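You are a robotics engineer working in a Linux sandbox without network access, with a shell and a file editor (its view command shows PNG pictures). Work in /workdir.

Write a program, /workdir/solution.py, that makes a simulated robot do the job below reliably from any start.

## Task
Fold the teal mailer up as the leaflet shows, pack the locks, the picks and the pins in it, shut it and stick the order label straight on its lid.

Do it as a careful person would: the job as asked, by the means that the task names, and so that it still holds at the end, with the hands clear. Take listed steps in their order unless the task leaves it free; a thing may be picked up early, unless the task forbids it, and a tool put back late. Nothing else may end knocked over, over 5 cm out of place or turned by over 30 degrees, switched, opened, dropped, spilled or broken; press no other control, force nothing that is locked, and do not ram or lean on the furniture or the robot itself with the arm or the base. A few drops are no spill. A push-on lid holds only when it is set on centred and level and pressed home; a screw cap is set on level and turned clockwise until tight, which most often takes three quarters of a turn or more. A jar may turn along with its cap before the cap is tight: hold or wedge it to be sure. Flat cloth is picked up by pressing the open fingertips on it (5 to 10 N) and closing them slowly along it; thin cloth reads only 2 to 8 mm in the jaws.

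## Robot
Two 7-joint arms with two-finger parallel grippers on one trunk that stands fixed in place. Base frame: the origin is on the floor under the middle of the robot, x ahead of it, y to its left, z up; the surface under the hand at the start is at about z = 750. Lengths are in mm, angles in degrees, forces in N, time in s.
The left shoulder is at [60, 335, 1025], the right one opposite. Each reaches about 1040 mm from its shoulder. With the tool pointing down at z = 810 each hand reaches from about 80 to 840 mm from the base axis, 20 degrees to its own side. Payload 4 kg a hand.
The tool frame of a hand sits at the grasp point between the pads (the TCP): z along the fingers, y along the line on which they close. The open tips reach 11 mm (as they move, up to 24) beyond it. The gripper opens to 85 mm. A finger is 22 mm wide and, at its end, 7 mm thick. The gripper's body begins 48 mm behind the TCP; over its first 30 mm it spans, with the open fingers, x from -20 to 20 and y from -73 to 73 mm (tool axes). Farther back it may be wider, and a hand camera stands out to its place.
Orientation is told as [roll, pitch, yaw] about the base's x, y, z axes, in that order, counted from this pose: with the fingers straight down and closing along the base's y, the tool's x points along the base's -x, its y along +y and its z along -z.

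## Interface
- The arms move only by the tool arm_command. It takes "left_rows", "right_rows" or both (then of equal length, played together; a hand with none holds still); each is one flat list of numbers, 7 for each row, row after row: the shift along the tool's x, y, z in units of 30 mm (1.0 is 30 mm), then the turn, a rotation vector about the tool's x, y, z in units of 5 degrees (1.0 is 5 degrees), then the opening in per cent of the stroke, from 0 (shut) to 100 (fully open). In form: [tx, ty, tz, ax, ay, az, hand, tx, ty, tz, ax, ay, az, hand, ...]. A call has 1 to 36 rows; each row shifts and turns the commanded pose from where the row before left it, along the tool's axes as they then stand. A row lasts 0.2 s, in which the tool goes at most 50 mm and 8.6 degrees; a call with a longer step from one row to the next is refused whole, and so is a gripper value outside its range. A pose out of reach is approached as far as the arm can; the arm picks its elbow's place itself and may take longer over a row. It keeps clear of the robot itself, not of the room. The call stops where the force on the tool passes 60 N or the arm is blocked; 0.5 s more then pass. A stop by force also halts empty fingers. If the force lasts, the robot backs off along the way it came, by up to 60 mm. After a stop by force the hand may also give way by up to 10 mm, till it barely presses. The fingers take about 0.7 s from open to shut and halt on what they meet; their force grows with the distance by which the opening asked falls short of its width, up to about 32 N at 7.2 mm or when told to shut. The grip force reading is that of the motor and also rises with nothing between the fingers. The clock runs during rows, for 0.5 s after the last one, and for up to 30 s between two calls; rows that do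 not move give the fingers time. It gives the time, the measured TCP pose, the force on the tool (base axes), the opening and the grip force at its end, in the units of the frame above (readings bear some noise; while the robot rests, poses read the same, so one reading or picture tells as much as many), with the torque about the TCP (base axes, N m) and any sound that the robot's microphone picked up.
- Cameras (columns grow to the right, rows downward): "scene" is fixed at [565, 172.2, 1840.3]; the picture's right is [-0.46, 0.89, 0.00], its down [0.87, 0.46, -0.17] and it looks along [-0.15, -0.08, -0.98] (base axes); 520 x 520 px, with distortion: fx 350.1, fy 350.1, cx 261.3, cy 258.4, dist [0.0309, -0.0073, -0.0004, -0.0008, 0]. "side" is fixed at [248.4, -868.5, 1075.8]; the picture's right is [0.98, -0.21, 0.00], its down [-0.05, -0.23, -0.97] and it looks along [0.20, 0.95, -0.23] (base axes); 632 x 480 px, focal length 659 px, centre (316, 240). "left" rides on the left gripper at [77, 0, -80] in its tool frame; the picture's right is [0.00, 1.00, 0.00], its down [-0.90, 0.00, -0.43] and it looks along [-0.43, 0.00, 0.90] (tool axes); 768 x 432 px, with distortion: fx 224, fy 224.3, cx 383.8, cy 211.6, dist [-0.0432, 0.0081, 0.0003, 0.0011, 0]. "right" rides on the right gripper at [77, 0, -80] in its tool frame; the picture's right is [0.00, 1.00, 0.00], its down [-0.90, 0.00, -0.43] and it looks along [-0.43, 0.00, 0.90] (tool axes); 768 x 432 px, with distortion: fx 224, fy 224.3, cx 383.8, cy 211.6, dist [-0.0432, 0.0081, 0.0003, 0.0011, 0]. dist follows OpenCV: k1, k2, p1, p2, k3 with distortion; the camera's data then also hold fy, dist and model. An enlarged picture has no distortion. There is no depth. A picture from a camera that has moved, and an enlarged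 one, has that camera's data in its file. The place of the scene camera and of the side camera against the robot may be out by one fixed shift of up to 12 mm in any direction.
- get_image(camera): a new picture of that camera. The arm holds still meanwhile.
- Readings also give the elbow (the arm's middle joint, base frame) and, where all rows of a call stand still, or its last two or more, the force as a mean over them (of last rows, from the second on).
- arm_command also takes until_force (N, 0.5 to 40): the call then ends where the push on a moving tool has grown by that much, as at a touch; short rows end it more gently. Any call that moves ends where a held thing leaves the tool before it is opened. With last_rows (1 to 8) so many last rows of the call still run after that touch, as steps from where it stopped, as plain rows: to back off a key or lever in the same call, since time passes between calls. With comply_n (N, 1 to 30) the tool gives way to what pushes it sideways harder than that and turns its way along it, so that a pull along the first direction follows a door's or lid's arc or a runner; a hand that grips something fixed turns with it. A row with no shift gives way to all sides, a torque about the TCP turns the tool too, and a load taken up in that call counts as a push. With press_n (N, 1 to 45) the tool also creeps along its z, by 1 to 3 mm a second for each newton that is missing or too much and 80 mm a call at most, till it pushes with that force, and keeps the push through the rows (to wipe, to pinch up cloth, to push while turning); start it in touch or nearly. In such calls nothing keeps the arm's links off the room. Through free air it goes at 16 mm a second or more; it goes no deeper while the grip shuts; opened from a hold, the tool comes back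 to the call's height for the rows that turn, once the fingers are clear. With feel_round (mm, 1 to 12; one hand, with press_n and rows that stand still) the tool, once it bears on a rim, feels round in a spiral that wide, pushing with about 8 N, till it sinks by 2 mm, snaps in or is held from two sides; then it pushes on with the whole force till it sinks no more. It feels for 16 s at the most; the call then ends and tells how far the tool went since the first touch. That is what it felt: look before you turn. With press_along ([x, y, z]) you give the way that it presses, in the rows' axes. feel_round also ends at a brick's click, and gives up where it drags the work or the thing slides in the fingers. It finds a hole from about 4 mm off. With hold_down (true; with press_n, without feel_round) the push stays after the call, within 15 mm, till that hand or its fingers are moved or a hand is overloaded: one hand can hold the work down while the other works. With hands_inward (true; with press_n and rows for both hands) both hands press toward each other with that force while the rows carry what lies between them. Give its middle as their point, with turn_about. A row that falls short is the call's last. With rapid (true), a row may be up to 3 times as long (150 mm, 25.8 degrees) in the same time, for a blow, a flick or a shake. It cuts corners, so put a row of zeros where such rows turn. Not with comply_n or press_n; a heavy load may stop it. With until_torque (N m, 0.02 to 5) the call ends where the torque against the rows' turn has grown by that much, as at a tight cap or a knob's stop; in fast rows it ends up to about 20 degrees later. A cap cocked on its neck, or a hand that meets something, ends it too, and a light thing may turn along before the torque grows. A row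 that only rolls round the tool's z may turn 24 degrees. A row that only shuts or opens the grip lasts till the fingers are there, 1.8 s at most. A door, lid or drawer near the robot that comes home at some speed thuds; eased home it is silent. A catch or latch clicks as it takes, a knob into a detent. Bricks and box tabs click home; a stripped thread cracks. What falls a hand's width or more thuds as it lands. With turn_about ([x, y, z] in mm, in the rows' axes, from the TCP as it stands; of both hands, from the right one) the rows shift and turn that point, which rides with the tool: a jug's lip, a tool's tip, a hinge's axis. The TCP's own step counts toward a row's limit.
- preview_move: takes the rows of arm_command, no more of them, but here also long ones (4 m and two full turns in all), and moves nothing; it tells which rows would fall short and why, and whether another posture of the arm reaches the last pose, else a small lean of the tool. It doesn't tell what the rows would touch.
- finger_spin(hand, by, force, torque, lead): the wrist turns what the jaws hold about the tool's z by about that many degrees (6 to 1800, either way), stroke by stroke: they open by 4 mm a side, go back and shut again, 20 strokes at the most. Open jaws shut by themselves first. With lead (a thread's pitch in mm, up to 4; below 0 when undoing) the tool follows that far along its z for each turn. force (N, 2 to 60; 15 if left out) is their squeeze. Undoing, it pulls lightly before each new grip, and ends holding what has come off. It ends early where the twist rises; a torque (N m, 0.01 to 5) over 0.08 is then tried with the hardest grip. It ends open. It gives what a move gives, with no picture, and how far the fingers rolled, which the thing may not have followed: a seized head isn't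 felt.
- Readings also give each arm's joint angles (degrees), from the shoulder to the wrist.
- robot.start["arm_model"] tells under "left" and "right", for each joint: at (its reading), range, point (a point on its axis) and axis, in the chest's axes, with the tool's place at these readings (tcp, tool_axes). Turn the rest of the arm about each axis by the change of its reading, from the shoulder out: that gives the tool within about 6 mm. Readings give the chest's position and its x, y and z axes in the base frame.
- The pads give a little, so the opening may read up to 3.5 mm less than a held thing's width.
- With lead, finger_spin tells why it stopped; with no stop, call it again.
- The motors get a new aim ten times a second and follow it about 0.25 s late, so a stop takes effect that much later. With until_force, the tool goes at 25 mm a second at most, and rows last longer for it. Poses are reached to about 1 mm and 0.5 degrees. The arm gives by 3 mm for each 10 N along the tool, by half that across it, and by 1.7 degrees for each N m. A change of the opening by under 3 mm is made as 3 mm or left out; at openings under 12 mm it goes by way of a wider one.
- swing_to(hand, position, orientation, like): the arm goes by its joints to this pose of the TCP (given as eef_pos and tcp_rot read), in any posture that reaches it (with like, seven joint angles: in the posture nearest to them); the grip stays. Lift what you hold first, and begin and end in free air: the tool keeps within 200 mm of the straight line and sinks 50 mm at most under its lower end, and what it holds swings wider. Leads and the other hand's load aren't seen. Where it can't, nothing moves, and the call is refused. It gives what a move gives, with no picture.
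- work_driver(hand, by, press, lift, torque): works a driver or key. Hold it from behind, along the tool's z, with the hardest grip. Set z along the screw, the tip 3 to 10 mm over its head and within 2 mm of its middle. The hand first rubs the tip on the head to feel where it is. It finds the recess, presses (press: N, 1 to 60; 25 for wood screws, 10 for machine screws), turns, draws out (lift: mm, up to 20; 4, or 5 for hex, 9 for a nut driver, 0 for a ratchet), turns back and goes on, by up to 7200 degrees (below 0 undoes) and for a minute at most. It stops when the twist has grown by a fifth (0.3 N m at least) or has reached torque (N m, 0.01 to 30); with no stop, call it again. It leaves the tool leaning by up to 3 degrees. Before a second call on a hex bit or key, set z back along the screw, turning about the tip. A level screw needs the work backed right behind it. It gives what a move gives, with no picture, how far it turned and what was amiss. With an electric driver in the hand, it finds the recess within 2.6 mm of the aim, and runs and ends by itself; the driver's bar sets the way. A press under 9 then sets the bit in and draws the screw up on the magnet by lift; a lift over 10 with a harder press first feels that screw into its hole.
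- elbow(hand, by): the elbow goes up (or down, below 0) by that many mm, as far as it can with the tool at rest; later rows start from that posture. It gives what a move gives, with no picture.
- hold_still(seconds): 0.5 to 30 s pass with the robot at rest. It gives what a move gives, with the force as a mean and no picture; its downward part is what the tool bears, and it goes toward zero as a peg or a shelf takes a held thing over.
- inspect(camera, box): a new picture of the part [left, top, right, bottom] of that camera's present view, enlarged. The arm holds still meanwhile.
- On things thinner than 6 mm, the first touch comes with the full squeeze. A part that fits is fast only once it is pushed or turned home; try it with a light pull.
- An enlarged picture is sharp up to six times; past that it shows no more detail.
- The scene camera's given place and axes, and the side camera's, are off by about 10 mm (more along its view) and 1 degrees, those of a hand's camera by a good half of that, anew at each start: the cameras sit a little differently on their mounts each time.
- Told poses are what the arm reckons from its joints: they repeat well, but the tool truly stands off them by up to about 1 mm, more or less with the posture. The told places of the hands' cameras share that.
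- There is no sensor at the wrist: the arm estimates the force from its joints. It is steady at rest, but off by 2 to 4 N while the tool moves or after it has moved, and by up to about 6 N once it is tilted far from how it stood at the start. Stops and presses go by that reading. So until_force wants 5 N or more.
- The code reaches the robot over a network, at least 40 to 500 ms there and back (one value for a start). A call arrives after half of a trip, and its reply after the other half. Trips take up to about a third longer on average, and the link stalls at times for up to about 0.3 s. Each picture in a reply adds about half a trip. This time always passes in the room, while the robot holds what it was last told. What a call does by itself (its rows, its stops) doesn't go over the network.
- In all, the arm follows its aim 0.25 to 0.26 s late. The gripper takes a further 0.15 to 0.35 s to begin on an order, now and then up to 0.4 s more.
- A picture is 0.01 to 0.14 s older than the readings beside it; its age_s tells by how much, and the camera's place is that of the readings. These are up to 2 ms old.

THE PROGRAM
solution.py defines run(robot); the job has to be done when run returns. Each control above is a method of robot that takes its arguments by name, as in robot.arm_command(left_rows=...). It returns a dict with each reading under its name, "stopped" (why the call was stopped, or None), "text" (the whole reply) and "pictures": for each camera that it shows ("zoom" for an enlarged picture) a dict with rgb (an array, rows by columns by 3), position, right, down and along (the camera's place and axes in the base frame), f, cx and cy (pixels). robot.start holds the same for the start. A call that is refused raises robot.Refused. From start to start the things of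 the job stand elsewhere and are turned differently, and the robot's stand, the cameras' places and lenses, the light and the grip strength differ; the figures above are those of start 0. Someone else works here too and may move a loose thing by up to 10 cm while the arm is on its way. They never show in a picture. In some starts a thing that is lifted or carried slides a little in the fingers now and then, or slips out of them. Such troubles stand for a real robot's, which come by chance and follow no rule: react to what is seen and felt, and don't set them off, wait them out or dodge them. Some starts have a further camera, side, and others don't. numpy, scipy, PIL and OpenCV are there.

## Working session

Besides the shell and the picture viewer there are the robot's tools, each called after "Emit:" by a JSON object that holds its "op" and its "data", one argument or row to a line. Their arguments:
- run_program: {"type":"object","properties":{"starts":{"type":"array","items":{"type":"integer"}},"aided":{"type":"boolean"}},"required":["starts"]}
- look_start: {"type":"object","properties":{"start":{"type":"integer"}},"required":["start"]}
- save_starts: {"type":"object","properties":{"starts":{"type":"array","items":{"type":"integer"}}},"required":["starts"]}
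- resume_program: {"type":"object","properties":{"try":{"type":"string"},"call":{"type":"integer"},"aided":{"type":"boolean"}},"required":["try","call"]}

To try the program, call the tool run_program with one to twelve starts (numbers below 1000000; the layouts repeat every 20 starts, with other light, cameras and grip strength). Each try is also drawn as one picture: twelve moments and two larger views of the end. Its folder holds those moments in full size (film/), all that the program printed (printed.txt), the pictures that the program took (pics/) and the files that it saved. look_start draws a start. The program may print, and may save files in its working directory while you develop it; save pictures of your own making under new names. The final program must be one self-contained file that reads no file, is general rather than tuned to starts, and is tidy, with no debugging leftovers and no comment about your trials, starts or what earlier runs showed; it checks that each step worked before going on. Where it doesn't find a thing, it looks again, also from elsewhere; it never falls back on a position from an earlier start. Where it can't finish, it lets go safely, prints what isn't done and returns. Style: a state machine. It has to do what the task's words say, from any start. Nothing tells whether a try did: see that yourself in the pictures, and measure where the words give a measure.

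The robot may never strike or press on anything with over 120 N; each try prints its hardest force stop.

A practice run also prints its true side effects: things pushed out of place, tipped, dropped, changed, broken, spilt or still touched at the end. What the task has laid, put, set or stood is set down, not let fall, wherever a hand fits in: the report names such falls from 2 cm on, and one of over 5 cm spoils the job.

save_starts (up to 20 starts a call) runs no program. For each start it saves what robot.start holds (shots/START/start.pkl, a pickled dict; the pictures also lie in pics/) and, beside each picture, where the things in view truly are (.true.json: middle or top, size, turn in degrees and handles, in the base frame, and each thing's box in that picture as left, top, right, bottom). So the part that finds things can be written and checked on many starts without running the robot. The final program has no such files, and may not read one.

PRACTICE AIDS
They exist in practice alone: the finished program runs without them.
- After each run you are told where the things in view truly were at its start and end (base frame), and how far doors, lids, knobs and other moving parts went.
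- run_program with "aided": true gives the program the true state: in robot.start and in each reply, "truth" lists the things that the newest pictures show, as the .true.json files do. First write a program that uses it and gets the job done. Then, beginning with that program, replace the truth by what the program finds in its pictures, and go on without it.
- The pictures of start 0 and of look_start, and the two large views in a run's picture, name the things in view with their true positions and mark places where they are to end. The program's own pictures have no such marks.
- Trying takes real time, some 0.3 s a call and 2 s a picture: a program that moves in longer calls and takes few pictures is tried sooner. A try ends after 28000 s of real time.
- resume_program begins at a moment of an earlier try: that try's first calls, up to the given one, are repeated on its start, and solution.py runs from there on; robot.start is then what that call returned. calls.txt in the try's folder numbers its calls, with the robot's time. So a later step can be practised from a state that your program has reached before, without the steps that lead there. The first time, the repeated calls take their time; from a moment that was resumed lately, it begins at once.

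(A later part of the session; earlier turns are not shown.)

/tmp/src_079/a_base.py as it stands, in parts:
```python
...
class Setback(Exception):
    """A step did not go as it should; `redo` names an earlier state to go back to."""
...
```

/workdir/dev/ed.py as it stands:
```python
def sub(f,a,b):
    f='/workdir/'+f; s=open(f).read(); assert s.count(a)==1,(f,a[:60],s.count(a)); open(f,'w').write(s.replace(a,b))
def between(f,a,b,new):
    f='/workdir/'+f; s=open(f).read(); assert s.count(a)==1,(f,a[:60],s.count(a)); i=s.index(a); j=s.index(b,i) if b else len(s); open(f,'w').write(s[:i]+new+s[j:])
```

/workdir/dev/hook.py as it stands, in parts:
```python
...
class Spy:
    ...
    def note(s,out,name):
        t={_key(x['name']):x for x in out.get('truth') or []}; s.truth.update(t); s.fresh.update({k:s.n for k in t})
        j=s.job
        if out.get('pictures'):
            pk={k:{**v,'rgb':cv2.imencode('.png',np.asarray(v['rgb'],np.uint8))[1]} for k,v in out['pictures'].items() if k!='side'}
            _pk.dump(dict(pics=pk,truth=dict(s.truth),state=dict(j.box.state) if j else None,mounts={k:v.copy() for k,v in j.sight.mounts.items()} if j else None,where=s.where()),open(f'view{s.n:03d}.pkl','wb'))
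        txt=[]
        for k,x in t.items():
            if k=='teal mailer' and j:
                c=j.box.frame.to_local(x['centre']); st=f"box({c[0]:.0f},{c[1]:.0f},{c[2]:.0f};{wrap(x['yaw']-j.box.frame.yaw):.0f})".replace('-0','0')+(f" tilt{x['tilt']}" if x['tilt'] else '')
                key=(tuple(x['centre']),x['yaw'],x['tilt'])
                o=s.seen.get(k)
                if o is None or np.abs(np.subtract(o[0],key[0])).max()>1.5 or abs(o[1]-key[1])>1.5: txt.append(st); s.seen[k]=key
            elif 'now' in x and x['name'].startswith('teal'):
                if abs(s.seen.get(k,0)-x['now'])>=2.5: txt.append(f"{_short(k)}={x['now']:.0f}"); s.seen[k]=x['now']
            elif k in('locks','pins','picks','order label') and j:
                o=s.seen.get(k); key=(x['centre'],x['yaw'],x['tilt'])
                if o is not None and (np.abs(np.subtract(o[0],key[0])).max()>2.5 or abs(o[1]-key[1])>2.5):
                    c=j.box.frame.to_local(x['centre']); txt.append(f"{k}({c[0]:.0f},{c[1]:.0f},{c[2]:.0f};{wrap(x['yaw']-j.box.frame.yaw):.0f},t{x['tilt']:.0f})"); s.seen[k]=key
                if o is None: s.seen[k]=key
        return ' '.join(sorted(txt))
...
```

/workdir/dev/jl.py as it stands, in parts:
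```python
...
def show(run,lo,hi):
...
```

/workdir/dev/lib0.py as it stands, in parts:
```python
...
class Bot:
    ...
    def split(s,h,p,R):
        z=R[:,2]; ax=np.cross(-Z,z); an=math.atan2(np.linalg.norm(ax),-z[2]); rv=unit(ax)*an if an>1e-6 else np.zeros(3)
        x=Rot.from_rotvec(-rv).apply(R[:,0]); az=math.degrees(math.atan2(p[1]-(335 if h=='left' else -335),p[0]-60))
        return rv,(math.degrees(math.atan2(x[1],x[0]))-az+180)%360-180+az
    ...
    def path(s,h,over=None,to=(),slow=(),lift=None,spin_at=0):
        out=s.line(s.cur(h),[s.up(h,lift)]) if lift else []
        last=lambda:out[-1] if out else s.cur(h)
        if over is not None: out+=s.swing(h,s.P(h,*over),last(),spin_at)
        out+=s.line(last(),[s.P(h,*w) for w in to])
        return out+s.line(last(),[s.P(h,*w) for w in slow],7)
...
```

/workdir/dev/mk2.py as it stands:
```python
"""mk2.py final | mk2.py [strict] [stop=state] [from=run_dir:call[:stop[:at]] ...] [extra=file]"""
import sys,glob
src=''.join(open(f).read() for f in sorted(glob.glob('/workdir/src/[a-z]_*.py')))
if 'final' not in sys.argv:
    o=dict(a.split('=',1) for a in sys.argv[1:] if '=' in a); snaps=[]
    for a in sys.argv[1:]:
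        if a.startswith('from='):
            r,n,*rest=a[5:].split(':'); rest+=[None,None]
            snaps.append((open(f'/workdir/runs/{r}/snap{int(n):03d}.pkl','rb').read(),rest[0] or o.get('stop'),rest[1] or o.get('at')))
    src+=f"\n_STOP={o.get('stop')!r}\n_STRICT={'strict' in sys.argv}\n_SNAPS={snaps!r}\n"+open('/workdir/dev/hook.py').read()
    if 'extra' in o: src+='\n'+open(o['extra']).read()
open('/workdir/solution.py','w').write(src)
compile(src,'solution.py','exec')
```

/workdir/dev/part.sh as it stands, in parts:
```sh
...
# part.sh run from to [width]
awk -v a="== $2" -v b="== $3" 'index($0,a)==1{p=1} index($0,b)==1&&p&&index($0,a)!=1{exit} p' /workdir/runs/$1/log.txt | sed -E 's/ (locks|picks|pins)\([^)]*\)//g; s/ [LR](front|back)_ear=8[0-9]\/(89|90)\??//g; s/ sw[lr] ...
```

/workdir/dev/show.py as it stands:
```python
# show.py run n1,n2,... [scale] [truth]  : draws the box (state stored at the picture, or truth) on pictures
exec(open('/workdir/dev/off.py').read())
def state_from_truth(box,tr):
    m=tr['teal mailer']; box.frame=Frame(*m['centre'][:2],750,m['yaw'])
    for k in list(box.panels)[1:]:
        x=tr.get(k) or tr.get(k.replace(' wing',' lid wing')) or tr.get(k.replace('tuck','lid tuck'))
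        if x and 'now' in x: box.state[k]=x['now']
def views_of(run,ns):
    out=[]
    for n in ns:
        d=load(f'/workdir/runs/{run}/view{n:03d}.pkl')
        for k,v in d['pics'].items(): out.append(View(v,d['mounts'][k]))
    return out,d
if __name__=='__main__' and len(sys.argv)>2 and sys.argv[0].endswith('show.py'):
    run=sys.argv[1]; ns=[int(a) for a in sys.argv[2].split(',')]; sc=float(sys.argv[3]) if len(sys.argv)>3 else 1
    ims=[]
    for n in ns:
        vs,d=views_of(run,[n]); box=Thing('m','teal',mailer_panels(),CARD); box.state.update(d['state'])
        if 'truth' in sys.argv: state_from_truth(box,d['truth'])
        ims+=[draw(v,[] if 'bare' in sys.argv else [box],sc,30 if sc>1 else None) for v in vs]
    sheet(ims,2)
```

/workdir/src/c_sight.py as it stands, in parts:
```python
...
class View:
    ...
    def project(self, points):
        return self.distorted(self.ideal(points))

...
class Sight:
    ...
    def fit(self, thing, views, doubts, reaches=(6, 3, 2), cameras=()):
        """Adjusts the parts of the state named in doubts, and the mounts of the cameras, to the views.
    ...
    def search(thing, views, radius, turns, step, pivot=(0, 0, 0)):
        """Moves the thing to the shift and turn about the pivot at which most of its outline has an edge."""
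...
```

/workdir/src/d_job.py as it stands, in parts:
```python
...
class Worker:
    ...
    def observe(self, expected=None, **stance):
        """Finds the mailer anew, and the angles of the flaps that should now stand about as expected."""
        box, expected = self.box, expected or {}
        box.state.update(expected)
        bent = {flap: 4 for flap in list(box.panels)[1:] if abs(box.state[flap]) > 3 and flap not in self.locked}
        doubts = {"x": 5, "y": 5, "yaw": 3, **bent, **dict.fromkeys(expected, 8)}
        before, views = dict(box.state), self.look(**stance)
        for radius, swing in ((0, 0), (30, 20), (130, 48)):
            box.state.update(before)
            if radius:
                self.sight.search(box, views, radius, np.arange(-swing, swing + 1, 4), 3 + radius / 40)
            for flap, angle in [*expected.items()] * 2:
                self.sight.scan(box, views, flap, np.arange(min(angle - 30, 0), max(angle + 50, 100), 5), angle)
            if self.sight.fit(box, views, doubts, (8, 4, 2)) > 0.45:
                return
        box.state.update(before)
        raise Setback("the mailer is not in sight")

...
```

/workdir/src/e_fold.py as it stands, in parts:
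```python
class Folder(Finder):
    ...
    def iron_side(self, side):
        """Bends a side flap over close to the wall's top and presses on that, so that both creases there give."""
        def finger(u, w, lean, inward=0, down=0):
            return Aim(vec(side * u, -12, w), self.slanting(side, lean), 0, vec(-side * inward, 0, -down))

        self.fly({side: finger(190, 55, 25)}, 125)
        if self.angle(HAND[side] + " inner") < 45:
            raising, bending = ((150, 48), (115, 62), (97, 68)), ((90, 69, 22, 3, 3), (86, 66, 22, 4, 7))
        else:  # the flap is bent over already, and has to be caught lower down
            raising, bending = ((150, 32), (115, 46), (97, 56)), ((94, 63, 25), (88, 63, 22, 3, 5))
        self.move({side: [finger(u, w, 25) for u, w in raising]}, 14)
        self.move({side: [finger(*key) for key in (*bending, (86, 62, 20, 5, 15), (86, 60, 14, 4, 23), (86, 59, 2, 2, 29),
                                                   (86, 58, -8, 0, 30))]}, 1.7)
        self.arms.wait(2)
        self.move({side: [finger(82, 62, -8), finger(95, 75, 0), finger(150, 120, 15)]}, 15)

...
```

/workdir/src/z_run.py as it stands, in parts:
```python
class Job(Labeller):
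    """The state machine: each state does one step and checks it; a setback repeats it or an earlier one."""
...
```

View /tmp/a.png

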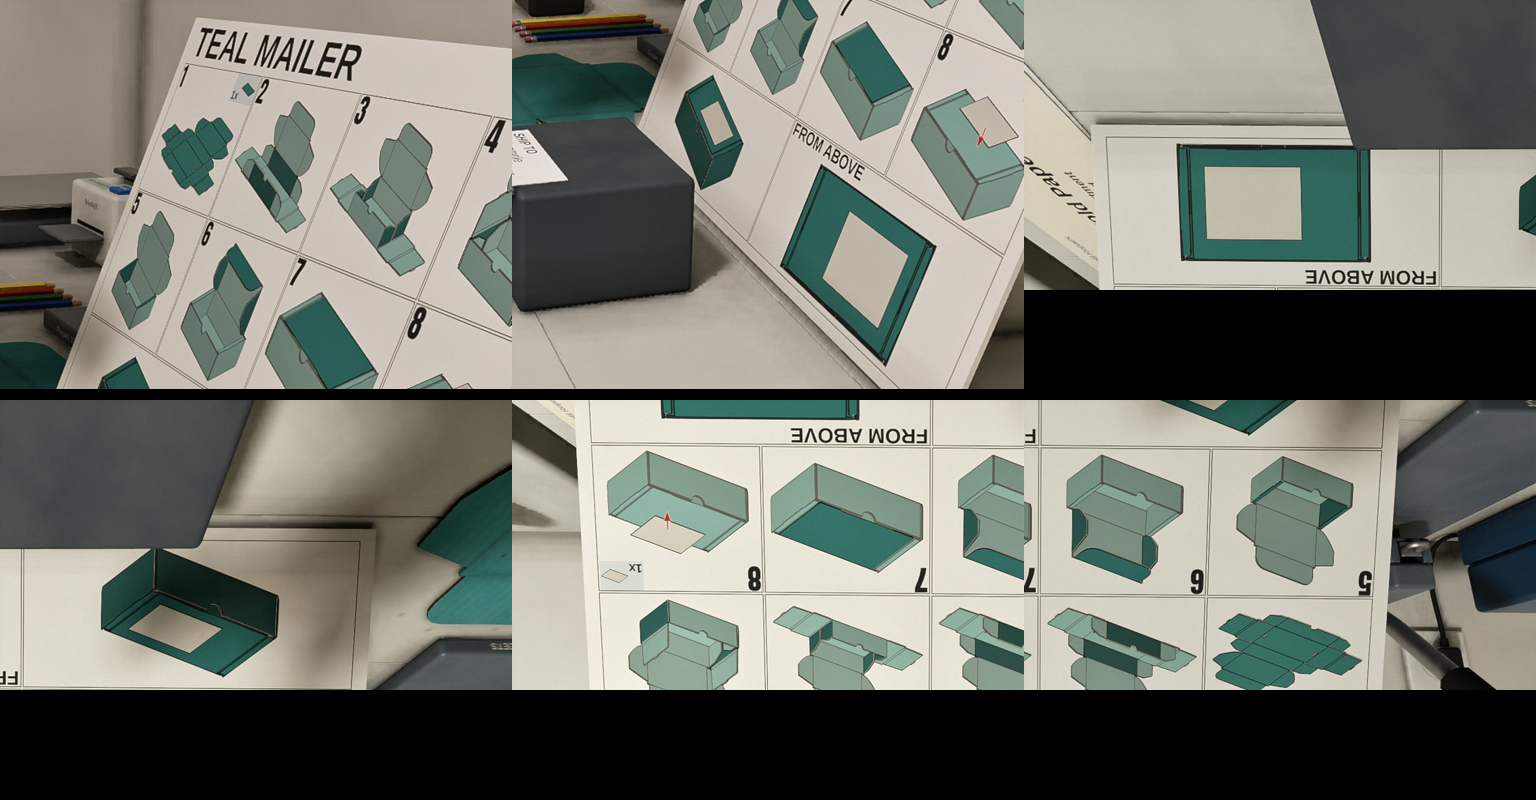

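```bash
cd /workdir; cat > /tmp/l.py <<'E'
exec(open('/workdir/dev/show.py').read().split("if __name__")[0])
import glob,re,os
from PIL import Image
ds=sorted(glob.glob('/workdir/runs/083_*')+glob.glob('/workdir/runs/080_*')+glob.glob('/workdir/runs/079_*'))
seen={}
for d in ds: seen.setdefault(int(d.split('start')[1])%20,d)
c=Image.new('RGB',(1500,880))
for i,(s,d) in enumerate(sorted(seen.items())):
    L=open(d+'/log.txt').read()
    m=re.search(r'== square the blank up #(\d+)',L); n=int(m[1])
    ns=[k for k in range(n,0,-1) if os.path.exists(f'{d}/view{k:03d}.pkl')]
    vs,dd=views_of(os.path.basename(d),[ns[1]]); v=vs[0]
    lab=np.array(dd['truth']['order label']['centre'])
    a,b=np.meshgrid(np.linspace(200,-160,300),np.linspace(330,60,220))
    P=np.stack([lab[0]+b,lab[1]+a,750+(b-120)*0.6],-1)
    px=v.project(P).astype(np.float32)
    im=cv2.remap(np.clip(v.rgb,0,255).astype(np.uint8),px,None,cv2.INTER_CUBIC)
    cv2.putText(im,str(s),(5,20),0,.7,(255,0,0),2)
    c.paste(Image.fromarray(im),((i%5)*300,(i//5)*220))
c.save('/tmp/a.png')
E
python3 /tmp/l.py
```

```text
(no output)
```

View /tmp/a.png

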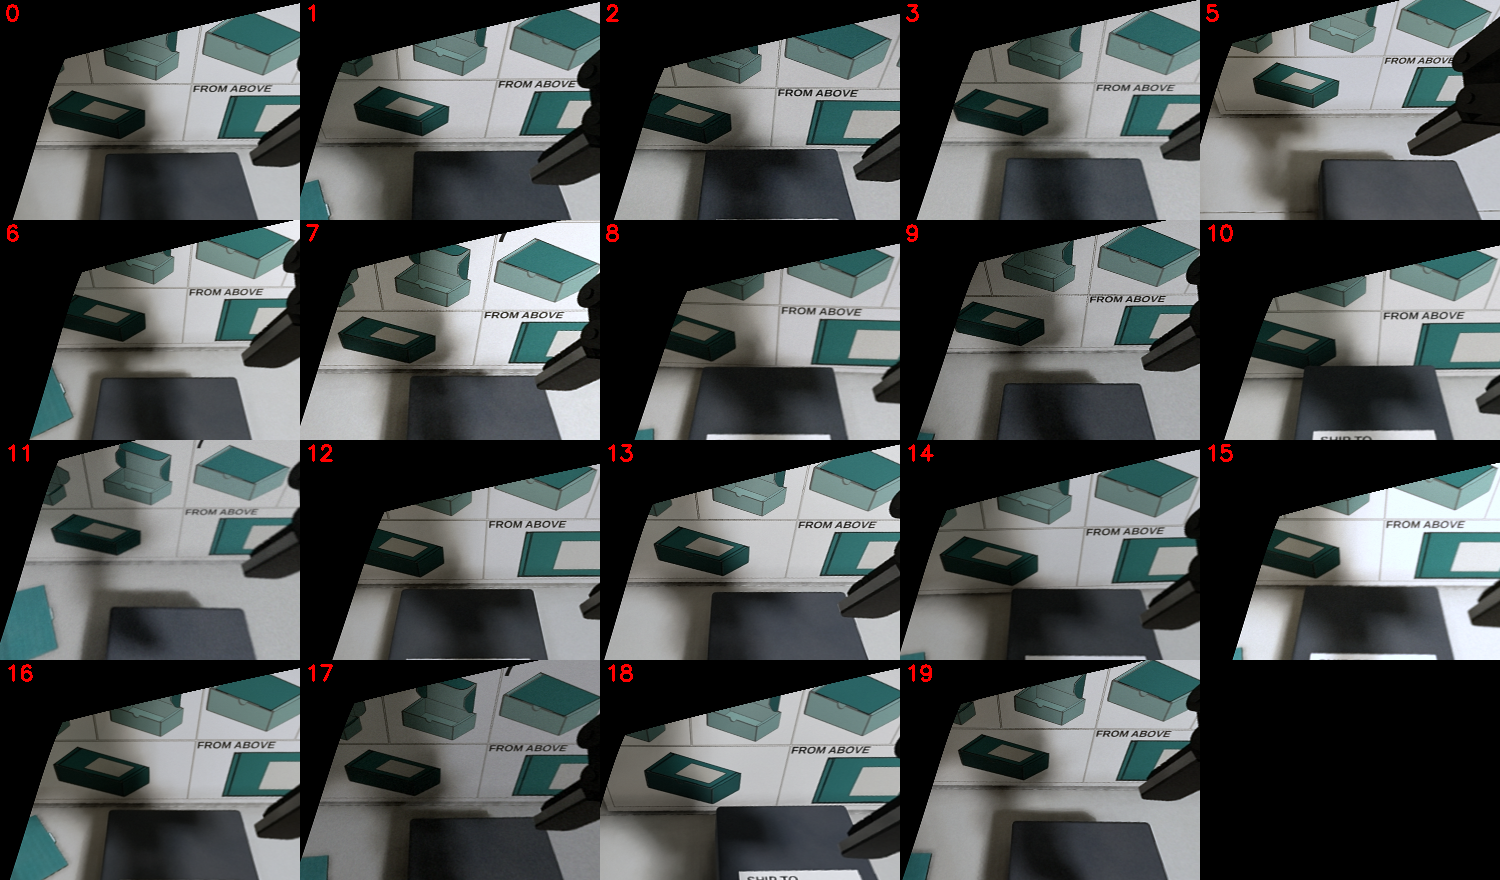

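```bash
cd /workdir; cat > /tmp/e.py <<'E'
exec(open('dev/ed.py').read())
sub('src/e_fold.py','''(*bending, (86, 62, 20, 5, 15), (86, 60, 14, 4, 23), (86, 59, 2, 2, 29),
                                                   (86, 58, -8, 0, 30))]}, 1.7)''','''(*bending, (86, 62, 20, 5, 15), (85.5, 60, 14, 4, 23), (85, 59, 2, 2, 29),
                                                   (84.5, 58, -8, 0, 30))]}, 3)''')
sub('src/d_job.py','''            if self.sight.fit(box, views, doubts, (8, 4, 2)) > 0.45:''','''            if self.sight.fit(box, views, doubts, (8, 4, 2)) > (0.3 if self.holds else 0.45):''')
E
python3 /tmp/e.py
cat > dev/x_apart.py <<'E'
_pack=Job.pack
def _faulty(self,name):
    if name=='locks' and self.attempt<2 and int(abs(self.robot.start['left_joint angles'][0])*10)%2==0:
        raise Setback('injected')
    return _pack(self,name)
Job.pack=_faulty
E
python3 dev/mk2.py extra=dev/x_apart.py
```

```text
(no output)
```

Emit:
{"op": "run_program", "data": {
  "starts": [3,4,5,6,11,12,13,14,15,16,19,118],
  "aided": true
}}

```text
start 3: the program ran to its end; ended at 764 s after 323 calls; force stops 0; side effects: none; picture: runs/084_start3/film.png
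truly, at the start (base frame, mm): teal mailer middle [449.0, -4.0, 751.0], turned -95.0 degrees; locks middle [373.0, 282.0, 767.0], turned 92.0 degrees; teal mailer inside top [453.0, -5.0, 753.0], turned -95.0 degrees; picks middle [513.0, 280.0, 767.0], turned 94.0 degrees; pins middle [443.0, 281.0, 767.0], turned 85.0 degrees; order label middle [440.0, -350.0, 825.0], turned -90.0 degrees; teal mailer right back ear middle [516.0, -118.0, 751.0], turned to 0.0 degrees (shut 90.0, open 0.0); teal mailer right inner wall middle [433.0, -180.0, 751.0], turned to -0.0 degrees (shut 90.0, open 0.0); teal mailer right wall top middle [436.0, -151.0, 751.0], turned to -0.0 degrees (shut 90.0, open 0.0); teal mailer right outer wall middle [438.0, -120.0, 751.0], turned to -0.0 degrees (shut 90.0, open 0.0); teal mailer right lid wing middle [596.0, -115.0, 751.0], turned to 0.0 degrees (shut 90.0, open 0.0); label feeder middle [490.0, -350.0, 787.0], turned -90.0 degrees; mailer leaflet middle [678.0, -375.0, 893.0], turned -90.0 degrees; teal mailer right front ear middle [362.0, -104.0, 751.0], turned to -0.0 degrees (shut 90.0, open 0.0); teal mailer back wall middle [527.0, -11.0, 751.0], turned to -0.0 degrees (shut 90.0, open 0.0); teal mailer lid middle [604.0, -18.0, 751.0], turned to -0.0 degrees (shut 90.0, open 0.0)
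truly, at the end (base frame, mm): teal mailer middle [416.0, 21.0, 751.0], turned -93.0 degrees; locks middle [418.0, 70.0, 761.0], turned -3.0 degrees; teal mailer inside top [420.0, 21.0, 753.0], turned -93.0 degrees; picks middle [406.0, -21.0, 761.0], turned -3.0 degrees; pins middle [416.0, 26.0, 761.0], turned -3.0 degrees; order label middle [418.0, 2.0, 806.0], turned -91.0 degrees; teal mailer right wall top middle [412.0, -64.0, 806.0], turned to 92.4 degrees (shut 90.0, open 0.0); teal mailer left wall top middle [420.0, 106.0, 806.0], turned to 94.5 degrees (shut 90.0, open 0.0); teal mailer right outer wall middle [412.0, -67.0, 779.0], turned to 89.5 degrees (shut 90.0, open 0.0); teal mailer right front ear middle [383.0, -63.0, 778.0], turned to 89.4 degrees (shut 90.0, open 0.0); teal mailer left front ear middle [391.0, 107.0, 778.0], turned to 89.4 degrees (shut 90.0, open 0.0); teal mailer left outer wall middle [420.0, 109.0, 779.0], turned to 89.5 degrees (shut 90.0, open 0.0); teal mailer right inner wall middle [412.0, -60.0, 780.0], turned to 86.9 degrees (shut 90.0, open 0.0); teal mailer right lid wing middle [413.0, -51.0, 785.0], turned to 103.2 degrees (shut 90.0, open 0.0); teal mailer left lid wing middle [420.0, 97.0, 784.0], turned to 91.8 degrees (shut 90.0, open 0.0); teal mailer left inner wall middle [420.0, 102.0, 779.0], turned to 84.7 degrees (shut 90.0, open 0.0)
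truly, parts that move: teal mailer right back ear turns from 90 (shut) to 0 (open) degrees: 0 at the start, -1.1 to 153.4 on the way, 89.4 at the end; teal mailer right inner wall turns from 90 (shut) to 0 (open) degrees: -0 at the start, -0 to 103.2 on the way, 86.9 at the end; teal mailer right wall top turns from 90 (shut) to 0 (open) degrees: -0 at the start, -1 to 95 on the way, 92.4 at the end; teal mailer right outer wall turns from 90 (shut) to 0 (open) degrees: -0 at the start, -0 to 90.1 on the way, 89.5 at the end; teal mailer right lid wing turns from 90 (shut) to 0 (open) degrees: 0 at the start, -0.9 to 172 on the way, 103.2 at the end; teal mailer right front ear turns from 90 (shut) to 0 (open) degrees: -0 at the start, -56.3 to 151.5 on the way, 89.4 at the end; teal mailer back wall turns from 90 (shut) to 0 (open) degrees: -0 at the start, -0 to 135.2 on the way, 91.2 at the end; teal mailer lid turns from 90 (shut) to 0 (open) degrees: -0 at the start, -73.9 to 95.8 on the way, 91.5 at the end
The mailer is folded, packed, shut and labelled.

start 4: the program ran to its end; ended at 966 s after 412 calls; force stops 0; side effects: none; picture: runs/084_start4/film.png
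truly, at the start (base frame, mm): teal mailer middle [489.0, 36.0, 751.0], turned -99.0 degrees; locks middle [543.0, 450.0, 767.0], turned -12.0 degrees; teal mailer inside top [493.0, 35.0, 753.0], turned -99.0 degrees; picks middle [507.0, 315.0, 767.0], turned -10.0 degrees; pins middle [525.0, 383.0, 767.0], turned -19.0 degrees; order label middle [478.0, -306.0, 825.0], turned -90.0 degrees; goods board middle [525.0, 383.0, 754.0], turned -15.0 degrees; teal mailer left inner wall middle [517.0, 211.0, 751.0], turned to -0.0 degrees (shut 90.0, open 0.0); label cassette middle [720.0, 370.0, 774.0], turned -90.0 degrees; teal mailer left wall top middle [512.0, 181.0, 751.0], turned to -0.0 degrees (shut 90.0, open 0.0); teal mailer right outer wall middle [471.0, -79.0, 751.0], turned to -0.0 degrees (shut 90.0, open 0.0); teal mailer right wall top middle [467.0, -109.0, 751.0], turned to -0.0 degrees (shut 90.0, open 0.0); teal mailer right inner wall middle [462.0, -139.0, 751.0], turned to -0.0 degrees (shut 90.0, open 0.0); teal mailer right front ear middle [396.0, -58.0, 751.0], turned to -0.0 degrees (shut 90.0, open 0.0); teal mailer left outer wall middle [507.0, 151.0, 751.0], turned to -0.0 degrees (shut 90.0, open 0.0); teal mailer right back ear middle [549.0, -82.0, 751.0], turned to 0.0 degrees (shut 90.0, open 0.0)
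truly, at the end (base frame, mm): teal mailer middle [414.0, 64.0, 751.0], turned -90.0 degrees; locks middle [413.0, 117.0, 761.0], turned 179.0 degrees; teal mailer inside top [418.0, 64.0, 753.0], turned -90.0 degrees; picks middle [410.0, 22.0, 761.0], turned -180.0 degrees; pins middle [411.0, 70.0, 761.0], turned -180.0 degrees; order label middle [416.0, 43.0, 806.0], turned -89.0 degrees; teal mailer right wall top middle [413.0, -21.0, 806.0], turned to 91.7 degrees (shut 90.0, open 0.0); teal mailer left wall top middle [414.0, 149.0, 806.0], turned to 94.4 degrees (shut 90.0, open 0.0); teal mailer right front ear middle [384.0, -21.0, 778.0], turned to 89.4 degrees (shut 90.0, open 0.0); teal mailer left front ear middle [385.0, 149.0, 778.0], turned to 89.4 degrees (shut 90.0, open 0.0); teal mailer right outer wall middle [413.0, -25.0, 779.0], turned to 89.5 degrees (shut 90.0, open 0.0); teal mailer left outer wall middle [414.0, 152.0, 779.0], turned to 89.5 degrees (shut 90.0, open 0.0); teal mailer right inner wall middle [413.0, -18.0, 780.0], turned to 87.5 degrees (shut 90.0, open 0.0); teal mailer left lid wing middle [415.0, 140.0, 784.0], turned to 92.5 degrees (shut 90.0, open 0.0); teal mailer right lid wing middle [414.0, -9.0, 785.0], turned to 103.3 degrees (shut 90.0, open 0.0); teal mailer left inner wall middle [414.0, 145.0, 779.0], turned to 84.8 degrees (shut 90.0, open 0.0)
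truly, parts that move: teal mailer left inner wall turns from 90 (shut) to 0 (open) degrees: -0 at the start, -0 to 107 on the way, 84.8 at the end; teal mailer left wall top turns from 90 (shut) to 0 (open) degrees: -0 at the start, -0.2 to 98.4 on the way, 94.4 at the end; teal mailer right outer wall turns from 90 (shut) to 0 (open) degrees: -0 at the start, -0 to 90.6 on the way, 89.5 at the end; teal mailer right wall top turns from 90 (shut) to 0 (open) degrees: -0 at the start, -0.6 to 94.8 on the way, 91.7 at the end; teal mailer right inner wall turns from 90 (shut) to 0 (open) degrees: -0 at the start, -0 to 121.8 on the way, 87.5 at the end; teal mailer right front ear turns from 90 (shut) to 0 (open) degrees: -0 at the start, -64.1 to 150.9 on the way, 89.4 at the end; teal mailer left outer wall turns from 90 (shut) to 0 (open) degrees: -0 at the start, -0 to 89.8 on the way, 89.5 at the end; teal mailer right back ear turns from 90 (shut) to 0 (open) degrees: 0 at the start, -1.4 to 158 on the way, 89.4 at the end
Setback in 'roll the right side': the right wall did not lock
Setback in 'roll the right side': the right wall did not lock
The mailer is folded, packed, shut and labelled.

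start 5: the program ran to its end; ended at 823 s after 326 calls; force stops 0; side effects: none; picture: runs/084_start5/film.png
truly, at the start (base frame, mm): teal mailer middle [511.0, 155.0, 751.0], turned -107.0 degrees; locks middle [485.0, 487.0, 767.0], turned 86.0 degrees; teal mailer inside top [514.0, 153.0, 753.0], turned -107.0 degrees; picks middle [624.0, 471.0, 767.0], turned 88.0 degrees; pins middle [554.0, 479.0, 767.0], turned 79.0 degrees; order label middle [490.0, -258.0, 825.0], turned -91.0 degrees; teal mailer right inner wall middle [460.0, -15.0, 751.0], turned to -0.0 degrees (shut 90.0, open 0.0); teal mailer right wall top middle [468.0, 14.0, 751.0], turned to -0.0 degrees (shut 90.0, open 0.0); teal mailer right front ear middle [405.0, 74.0, 751.0], turned to -0.0 degrees (shut 90.0, open 0.0); teal mailer right outer wall middle [477.0, 43.0, 751.0], turned to -0.0 degrees (shut 90.0, open 0.0); teal mailer right back ear middle [554.0, 29.0, 751.0], turned to 0.0 degrees (shut 90.0, open 0.0); goods board middle [554.0, 479.0, 754.0], turned 83.0 degrees; teal mailer front wall middle [435.0, 177.0, 751.0], turned to 0.0 degrees (shut 90.0, open 0.0); label feeder middle [540.0, -258.0, 787.0], turned -91.0 degrees; teal mailer left front ear middle [467.0, 280.0, 751.0], turned to -0.0 degrees (shut 90.0, open 0.0); teal mailer right lid wing middle [633.0, 17.0, 751.0], turned to 0.0 degrees (shut 90.0, open 0.0)
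truly, at the end (base frame, mm): teal mailer middle [431.0, 115.0, 751.0], turned -91.0 degrees; locks middle [433.0, 167.0, 761.0], turned -1.0 degrees; teal mailer inside top [435.0, 115.0, 753.0], turned -91.0 degrees; picks middle [428.0, 77.0, 761.0], turned -1.0 degrees; pins middle [431.0, 122.0, 761.0], turned -1.0 degrees; order label middle [434.0, 95.0, 806.0], turned -91.0 degrees; teal mailer right wall top middle [429.0, 30.0, 807.0], turned to 78.0 degrees (shut 90.0, open 0.0); teal mailer left wall top middle [432.0, 200.0, 806.0], turned to 94.5 degrees (shut 90.0, open 0.0); teal mailer left front ear middle [403.0, 201.0, 778.0], turned to 89.4 degrees (shut 90.0, open 0.0); teal mailer right front ear middle [400.0, 30.0, 778.0], turned to 89.5 degrees (shut 90.0, open 0.0); teal mailer right outer wall middle [429.0, 27.0, 779.0], turned to 89.6 degrees (shut 90.0, open 0.0); teal mailer left outer wall middle [432.0, 204.0, 779.0], turned to 89.5 degrees (shut 90.0, open 0.0); teal mailer right inner wall middle [429.0, 34.0, 781.0], turned to 101.1 degrees (shut 90.0, open 0.0); teal mailer left lid wing middle [433.0, 191.0, 784.0], turned to 91.5 degrees (shut 90.0, open 0.0); teal mailer right lid wing middle [430.0, 43.0, 785.0], turned to 103.3 degrees (shut 90.0, open 0.0); teal mailer left inner wall middle [432.0, 196.0, 779.0], turned to 84.7 degrees (shut 90.0, open 0.0)
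truly, parts that move: teal mailer right inner wall turns from 90 (shut) to 0 (open) degrees: -0 at the start, -0 to 110.7 on the way, 101.1 at the end; teal mailer right wall top turns from 90 (shut) to 0 (open) degrees: -0 at the start, -2.4 to 84.2 on the way, 78 at the end; teal mailer right front ear turns from 90 (shut) to 0 (open) degrees: -0 at the start, -57.4 to 154.3 on the way, 89.5 at the end; teal mailer right outer wall turns from 90 (shut) to 0 (open) degrees: -0 at the start, -0 to 91 on the way, 89.6 at the end; teal mailer right back ear turns from 90 (shut) to 0 (open) degrees: 0 at the start, -1.2 to 160.7 on the way, 89.5 at the end; teal mailer front wall turns from 90 (shut) to 0 (open) degrees: 0 at the start, -2.4 to 154.5 on the way, 89.3 at the end; teal mailer left front ear turns from 90 (shut) to 0 (open) degrees: -0 at the start, -57.4 to 155.8 on the way, 89.4 at the end; teal mailer right lid wing turns from 90 (shut) to 0 (open) degrees: 0 at the start, -0.3 to 172 on the way, 103.3 at the end
The mailer is folded, packed, shut and labelled.

start 6: the program ran to its end; ended at 818 s after 350 calls; force stops 0; side effects: none; picture: runs/084_start6/film.png
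truly, at the start (base frame, mm): teal mailer middle [439.0, -98.0, 751.0], turned -61.0 degrees; locks middle [449.0, 362.0, 767.0], turned 18.0 degrees; teal mailer inside top [442.0, -96.0, 753.0], turned -61.0 degrees; picks middle [484.0, 226.0, 767.0], turned 20.0 degrees; pins middle [467.0, 294.0, 767.0], turned 11.0 degrees; order label middle [414.0, -401.0, 825.0], turned -90.0 degrees; teal mailer right back ear middle [559.0, -154.0, 751.0], turned to 0.0 degrees (shut 90.0, open 0.0); teal mailer right outer wall middle [495.0, -200.0, 751.0], turned to -0.0 degrees (shut 90.0, open 0.0); teal mailer back wall middle [508.0, -60.0, 751.0], turned to -0.0 degrees (shut 90.0, open 0.0); teal mailer right wall top middle [510.0, -227.0, 751.0], turned to -0.0 degrees (shut 90.0, open 0.0); teal mailer right lid wing middle [623.0, -106.0, 751.0], turned to 0.0 degrees (shut 90.0, open 0.0); teal mailer right inner wall middle [525.0, -253.0, 751.0], turned to -0.0 degrees (shut 90.0, open 0.0); teal mailer lid middle [575.0, -22.0, 751.0], turned to -0.0 degrees (shut 90.0, open 0.0); teal mailer right front ear middle [423.0, -230.0, 751.0], turned to -0.0 degrees (shut 90.0, open 0.0); teal mailer front wall middle [370.0, -137.0, 751.0], turned to 0.0 degrees (shut 90.0, open 0.0); teal mailer left back ear middle [454.0, 33.0, 751.0], turned to 0.0 degrees (shut 90.0, open 0.0)
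truly, at the end (base frame, mm): teal mailer middle [415.0, -27.0, 751.0], turned -88.0 degrees; locks middle [416.0, 24.0, 761.0], turned -178.0 degrees; teal mailer inside top [419.0, -26.0, 753.0], turned -88.0 degrees; picks middle [413.0, -66.0, 761.0], turned -179.0 degrees; pins middle [415.0, -20.0, 761.0], turned -178.0 degrees; order label middle [416.0, -46.0, 806.0], turned -87.0 degrees; teal mailer right wall top middle [417.0, -112.0, 806.0], turned to 92.2 degrees (shut 90.0, open 0.0); teal mailer left wall top middle [412.0, 59.0, 806.0], turned to 94.2 degrees (shut 90.0, open 0.0); teal mailer right front ear middle [388.0, -112.0, 778.0], turned to 89.4 degrees (shut 90.0, open 0.0); teal mailer right outer wall middle [417.0, -115.0, 779.0], turned to 89.5 degrees (shut 90.0, open 0.0); teal mailer left front ear middle [383.0, 58.0, 778.0], turned to 89.4 degrees (shut 90.0, open 0.0); teal mailer left outer wall middle [412.0, 62.0, 779.0], turned to 89.5 degrees (shut 90.0, open 0.0); teal mailer right inner wall middle [417.0, -108.0, 780.0], turned to 87.0 degrees (shut 90.0, open 0.0); teal mailer right lid wing middle [418.0, -99.0, 785.0], turned to 103.3 degrees (shut 90.0, open 0.0); teal mailer left lid wing middle [413.0, 50.0, 784.0], turned to 92.4 degrees (shut 90.0, open 0.0); teal mailer left inner wall middle [412.0, 55.0, 779.0], turned to 85.1 degrees (shut 90.0, open 0.0)
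truly, parts that move: teal mailer right back ear turns from 90 (shut) to 0 (open) degrees: 0 at the start, -1.3 to 151.7 on the way, 89.4 at the end; teal mailer right outer wall turns from 90 (shut) to 0 (open) degrees: -0 at the start, -0 to 90.3 on the way, 89.5 at the end; teal mailer back wall turns from 90 (shut) to 0 (open) degrees: -0 at the start, -0 to 136.6 on the way, 91.2 at the end; teal mailer right wall top turns from 90 (shut) to 0 (open) degrees: -0 at the start, -0 to 95.3 on the way, 92.2 at the end; teal mailer right lid wing turns from 90 (shut) to 0 (open) degrees: 0 at the start, -0.9 to 172 on the way, 103.3 at the end; teal mailer right inner wall turns from 90 (shut) to 0 (open) degrees: -0 at the start, -0.5 to 107.7 on the way, 87 at the end; teal mailer lid turns from 90 (shut) to 0 (open) degrees: -0 at the start, -75.5 to 93.9 on the way, 91.5 at the end; teal mailer right front ear turns from 90 (shut) to 0 (open) degrees: -0 at the start, -55.7 to 151.8 on the way, 89.4 at the end
The mailer is folded, packed, shut and labelled.

start 11: the program ran to its end; ended at 611 s after 261 calls; force stops 0; side effects: order box on the floor; picture: runs/084_start11/film.png
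truly, at the start (base frame, mm): teal mailer middle [550.0, -30.0, 751.0], turned -69.0 degrees; locks middle [592.0, 316.0, 767.0], turned -131.0 degrees; teal mailer inside top [554.0, -29.0, 753.0], turned -69.0 degrees; picks middle [492.0, 413.0, 767.0], turned -129.0 degrees; pins middle [542.0, 365.0, 767.0], turned -138.0 degrees; order label middle [508.0, -357.0, 825.0], turned -91.0 degrees; goods board middle [542.0, 365.0, 754.0], turned -134.0 degrees; teal mailer front wall middle [477.0, -59.0, 751.0], turned to 0.0 degrees (shut 90.0, open 0.0); teal mailer left inner wall middle [486.0, 134.0, 751.0], turned to -0.0 degrees (shut 90.0, open 0.0); teal mailer right front ear middle [517.0, -159.0, 751.0], turned to -0.0 degrees (shut 90.0, open 0.0); teal mailer left wall top middle [497.0, 106.0, 751.0], turned to -0.0 degrees (shut 90.0, open 0.0); teal mailer left front ear middle [439.0, 41.0, 751.0], turned to -0.0 degrees (shut 90.0, open 0.0); teal mailer right outer wall middle [592.0, -138.0, 751.0], turned to -0.0 degrees (shut 90.0, open 0.0); teal mailer left back ear middle [584.0, 98.0, 751.0], turned to 0.0 degrees (shut 90.0, open 0.0); teal mailer left outer wall middle [508.0, 78.0, 751.0], turned to -0.0 degrees (shut 90.0, open 0.0); teal mailer right wall top middle [604.0, -167.0, 751.0], turned to -0.0 degrees (shut 90.0, open 0.0)
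truly, at the end (base frame, mm): teal mailer middle [351.0, 10.0, 53.0], turned -68.0 degrees; locks middle [489.0, 92.0, 758.0], turned 153.0 degrees; teal mailer inside top [349.0, 10.0, 57.0], turned -68.0 degrees; picks middle [492.0, 413.0, 767.0], turned -129.0 degrees; pins middle [542.0, 365.0, 767.0], turned -138.0 degrees; order label middle [508.0, -357.0, 825.0], turned -91.0 degrees; label feeder middle [558.0, -358.0, 787.0], turned -91.0 degrees; goods board middle [542.0, 365.0, 754.0], turned -134.0 degrees; pencil middle [790.0, 175.0, 753.0], turned -90.0 degrees; pencil middle [790.0, 199.0, 753.0], turned -90.0 degrees; pencil middle [790.0, 223.0, 753.0], turned -90.0 degrees; mailer leaflet middle [778.0, -375.0, 893.0], turned -90.0 degrees; pencil middle [790.0, 247.0, 753.0], turned -90.0 degrees; label cassette middle [770.0, 320.0, 774.0], turned -90.0 degrees
truly, parts that move: teal mailer front wall turns from 90 (shut) to 0 (open) degrees: 0 at the start, -2.6 to 155.9 on the way, 89.5 at the end; teal mailer left inner wall turns from 90 (shut) to 0 (open) degrees: -0 at the start, -0 to 108 on the way, 84.4 at the end; teal mailer right front ear turns from 90 (shut) to 0 (open) degrees: -0 at the start, -61.8 to 151.3 on the way, 89.4 at the end; teal mailer left wall top turns from 90 (shut) to 0 (open) degrees: -0 at the start, -3.1 to 94.8 on the way, 94.8 at the end; teal mailer left front ear turns from 90 (shut) to 0 (open) degrees: -0 at the start, -61.8 to 151.6 on the way, 89.4 at the end; teal mailer right outer wall turns from 90 (shut) to 0 (open) degrees: -0 at the start, -0 to 90.2 on the way, 89.5 at the end; teal mailer left back ear turns from 90 (shut) to 0 (open) degrees: 0 at the start, -2.4 to 151 on the way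, 89.4 at the end; teal mailer left outer wall turns from 90 (shut) to 0 (open) degrees: -0 at the start, -0 to 89.9 on the way, 89.5 at the end
Setback in 'pack the locks': injected
Setback in 'pack the locks': injected
Setback in 'pack the locks': the fingers do not hold the locks
Setback in 'pack the locks': the locks are not seen in the box
Not done: pack the locks, pack the picks, pack the pins, crease the tuck, crease the wings, shut the lid, fetch the label, lay the label, press the label down

start 12: the program ran to its end; ended at 728 s after 358 calls; force stops 0; side effects: none; picture: runs/084_start12/film.png
truly, at the start (base frame, mm): teal mailer middle [515.0, 42.0, 751.0], turned -109.0 degrees; locks middle [600.0, 411.0, 767.0], turned -55.0 degrees; teal mailer inside top [519.0, 40.0, 753.0], turned -109.0 degrees; picks middle [482.0, 336.0, 767.0], turned -53.0 degrees; pins middle [541.0, 374.0, 767.0], turned -62.0 degrees; order label middle [541.0, -304.0, 825.0], turned -90.0 degrees; teal mailer right front ear middle [406.0, -34.0, 751.0], turned to -0.0 degrees (shut 90.0, open 0.0); goods board middle [541.0, 374.0, 754.0], turned -58.0 degrees; teal mailer right outer wall middle [477.0, -68.0, 751.0], turned to -0.0 degrees (shut 90.0, open 0.0); teal mailer front wall middle [441.0, 68.0, 751.0], turned to 0.0 degrees (shut 90.0, open 0.0); teal mailer right wall top middle [466.0, -97.0, 751.0], turned to -0.0 degrees (shut 90.0, open 0.0); teal mailer right inner wall middle [456.0, -125.0, 751.0], turned to -0.0 degrees (shut 90.0, open 0.0); teal mailer right back ear middle [553.0, -85.0, 751.0], turned to 0.0 degrees (shut 90.0, open 0.0); teal mailer left inner wall middle [574.0, 208.0, 751.0], turned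 to -0.0 degrees (shut 90.0, open 0.0); teal mailer left front ear middle [478.0, 169.0, 751.0], turned to -0.0 degrees (shut 90.0, open 0.0); teal mailer left wall top middle [564.0, 180.0, 751.0], turned to -0.0 degrees (shut 90.0, open 0.0)
truly, at the end (base frame, mm): teal mailer middle [475.0, 71.0, 752.0], turned -91.0 degrees; locks middle [477.0, 122.0, 761.0], turned 178.0 degrees; teal mailer inside top [479.0, 71.0, 753.0], turned -91.0 degrees; picks middle [476.0, 32.0, 761.0], turned 179.0 degrees; pins middle [478.0, 77.0, 761.0], turned 179.0 degrees; order label middle [541.0, -304.0, 825.0], turned -90.0 degrees; teal mailer right wall top middle [474.0, -14.0, 806.0], turned to 92.0 degrees (shut 90.0, open 0.0); teal mailer right lid wing middle [552.0, -27.0, 850.0], turned to 1.0 degrees (shut 90.0, open 0.0); teal mailer right front ear middle [444.0, -14.0, 778.0], turned to 89.4 degrees (shut 90.0, open 0.0); teal mailer right outer wall middle [474.0, -18.0, 779.0], turned to 89.5 degrees (shut 90.0, open 0.0); teal mailer right inner wall middle [474.0, -10.0, 780.0], turned to 87.3 degrees (shut 90.0, open 0.0); teal mailer right back ear middle [503.0, -15.0, 778.0], turned to 89.4 degrees (shut 90.0, open 0.0); teal mailer lid middle [553.0, 70.0, 849.0], turned to -30.6 degrees (shut 90.0, open 0.0); teal mailer front wall middle [423.0, 72.0, 779.0], turned to 89.3 degrees (shut 90.0, open 0.0); teal mailer tuck flap middle [592.0, 69.0, 912.0], turned to -0.0 degrees (shut 90.0, open 0.0); teal mailer back wall middle [527.0, 70.0, 779.0], turned to 89.2 degrees (shut 90.0, open 0.0)
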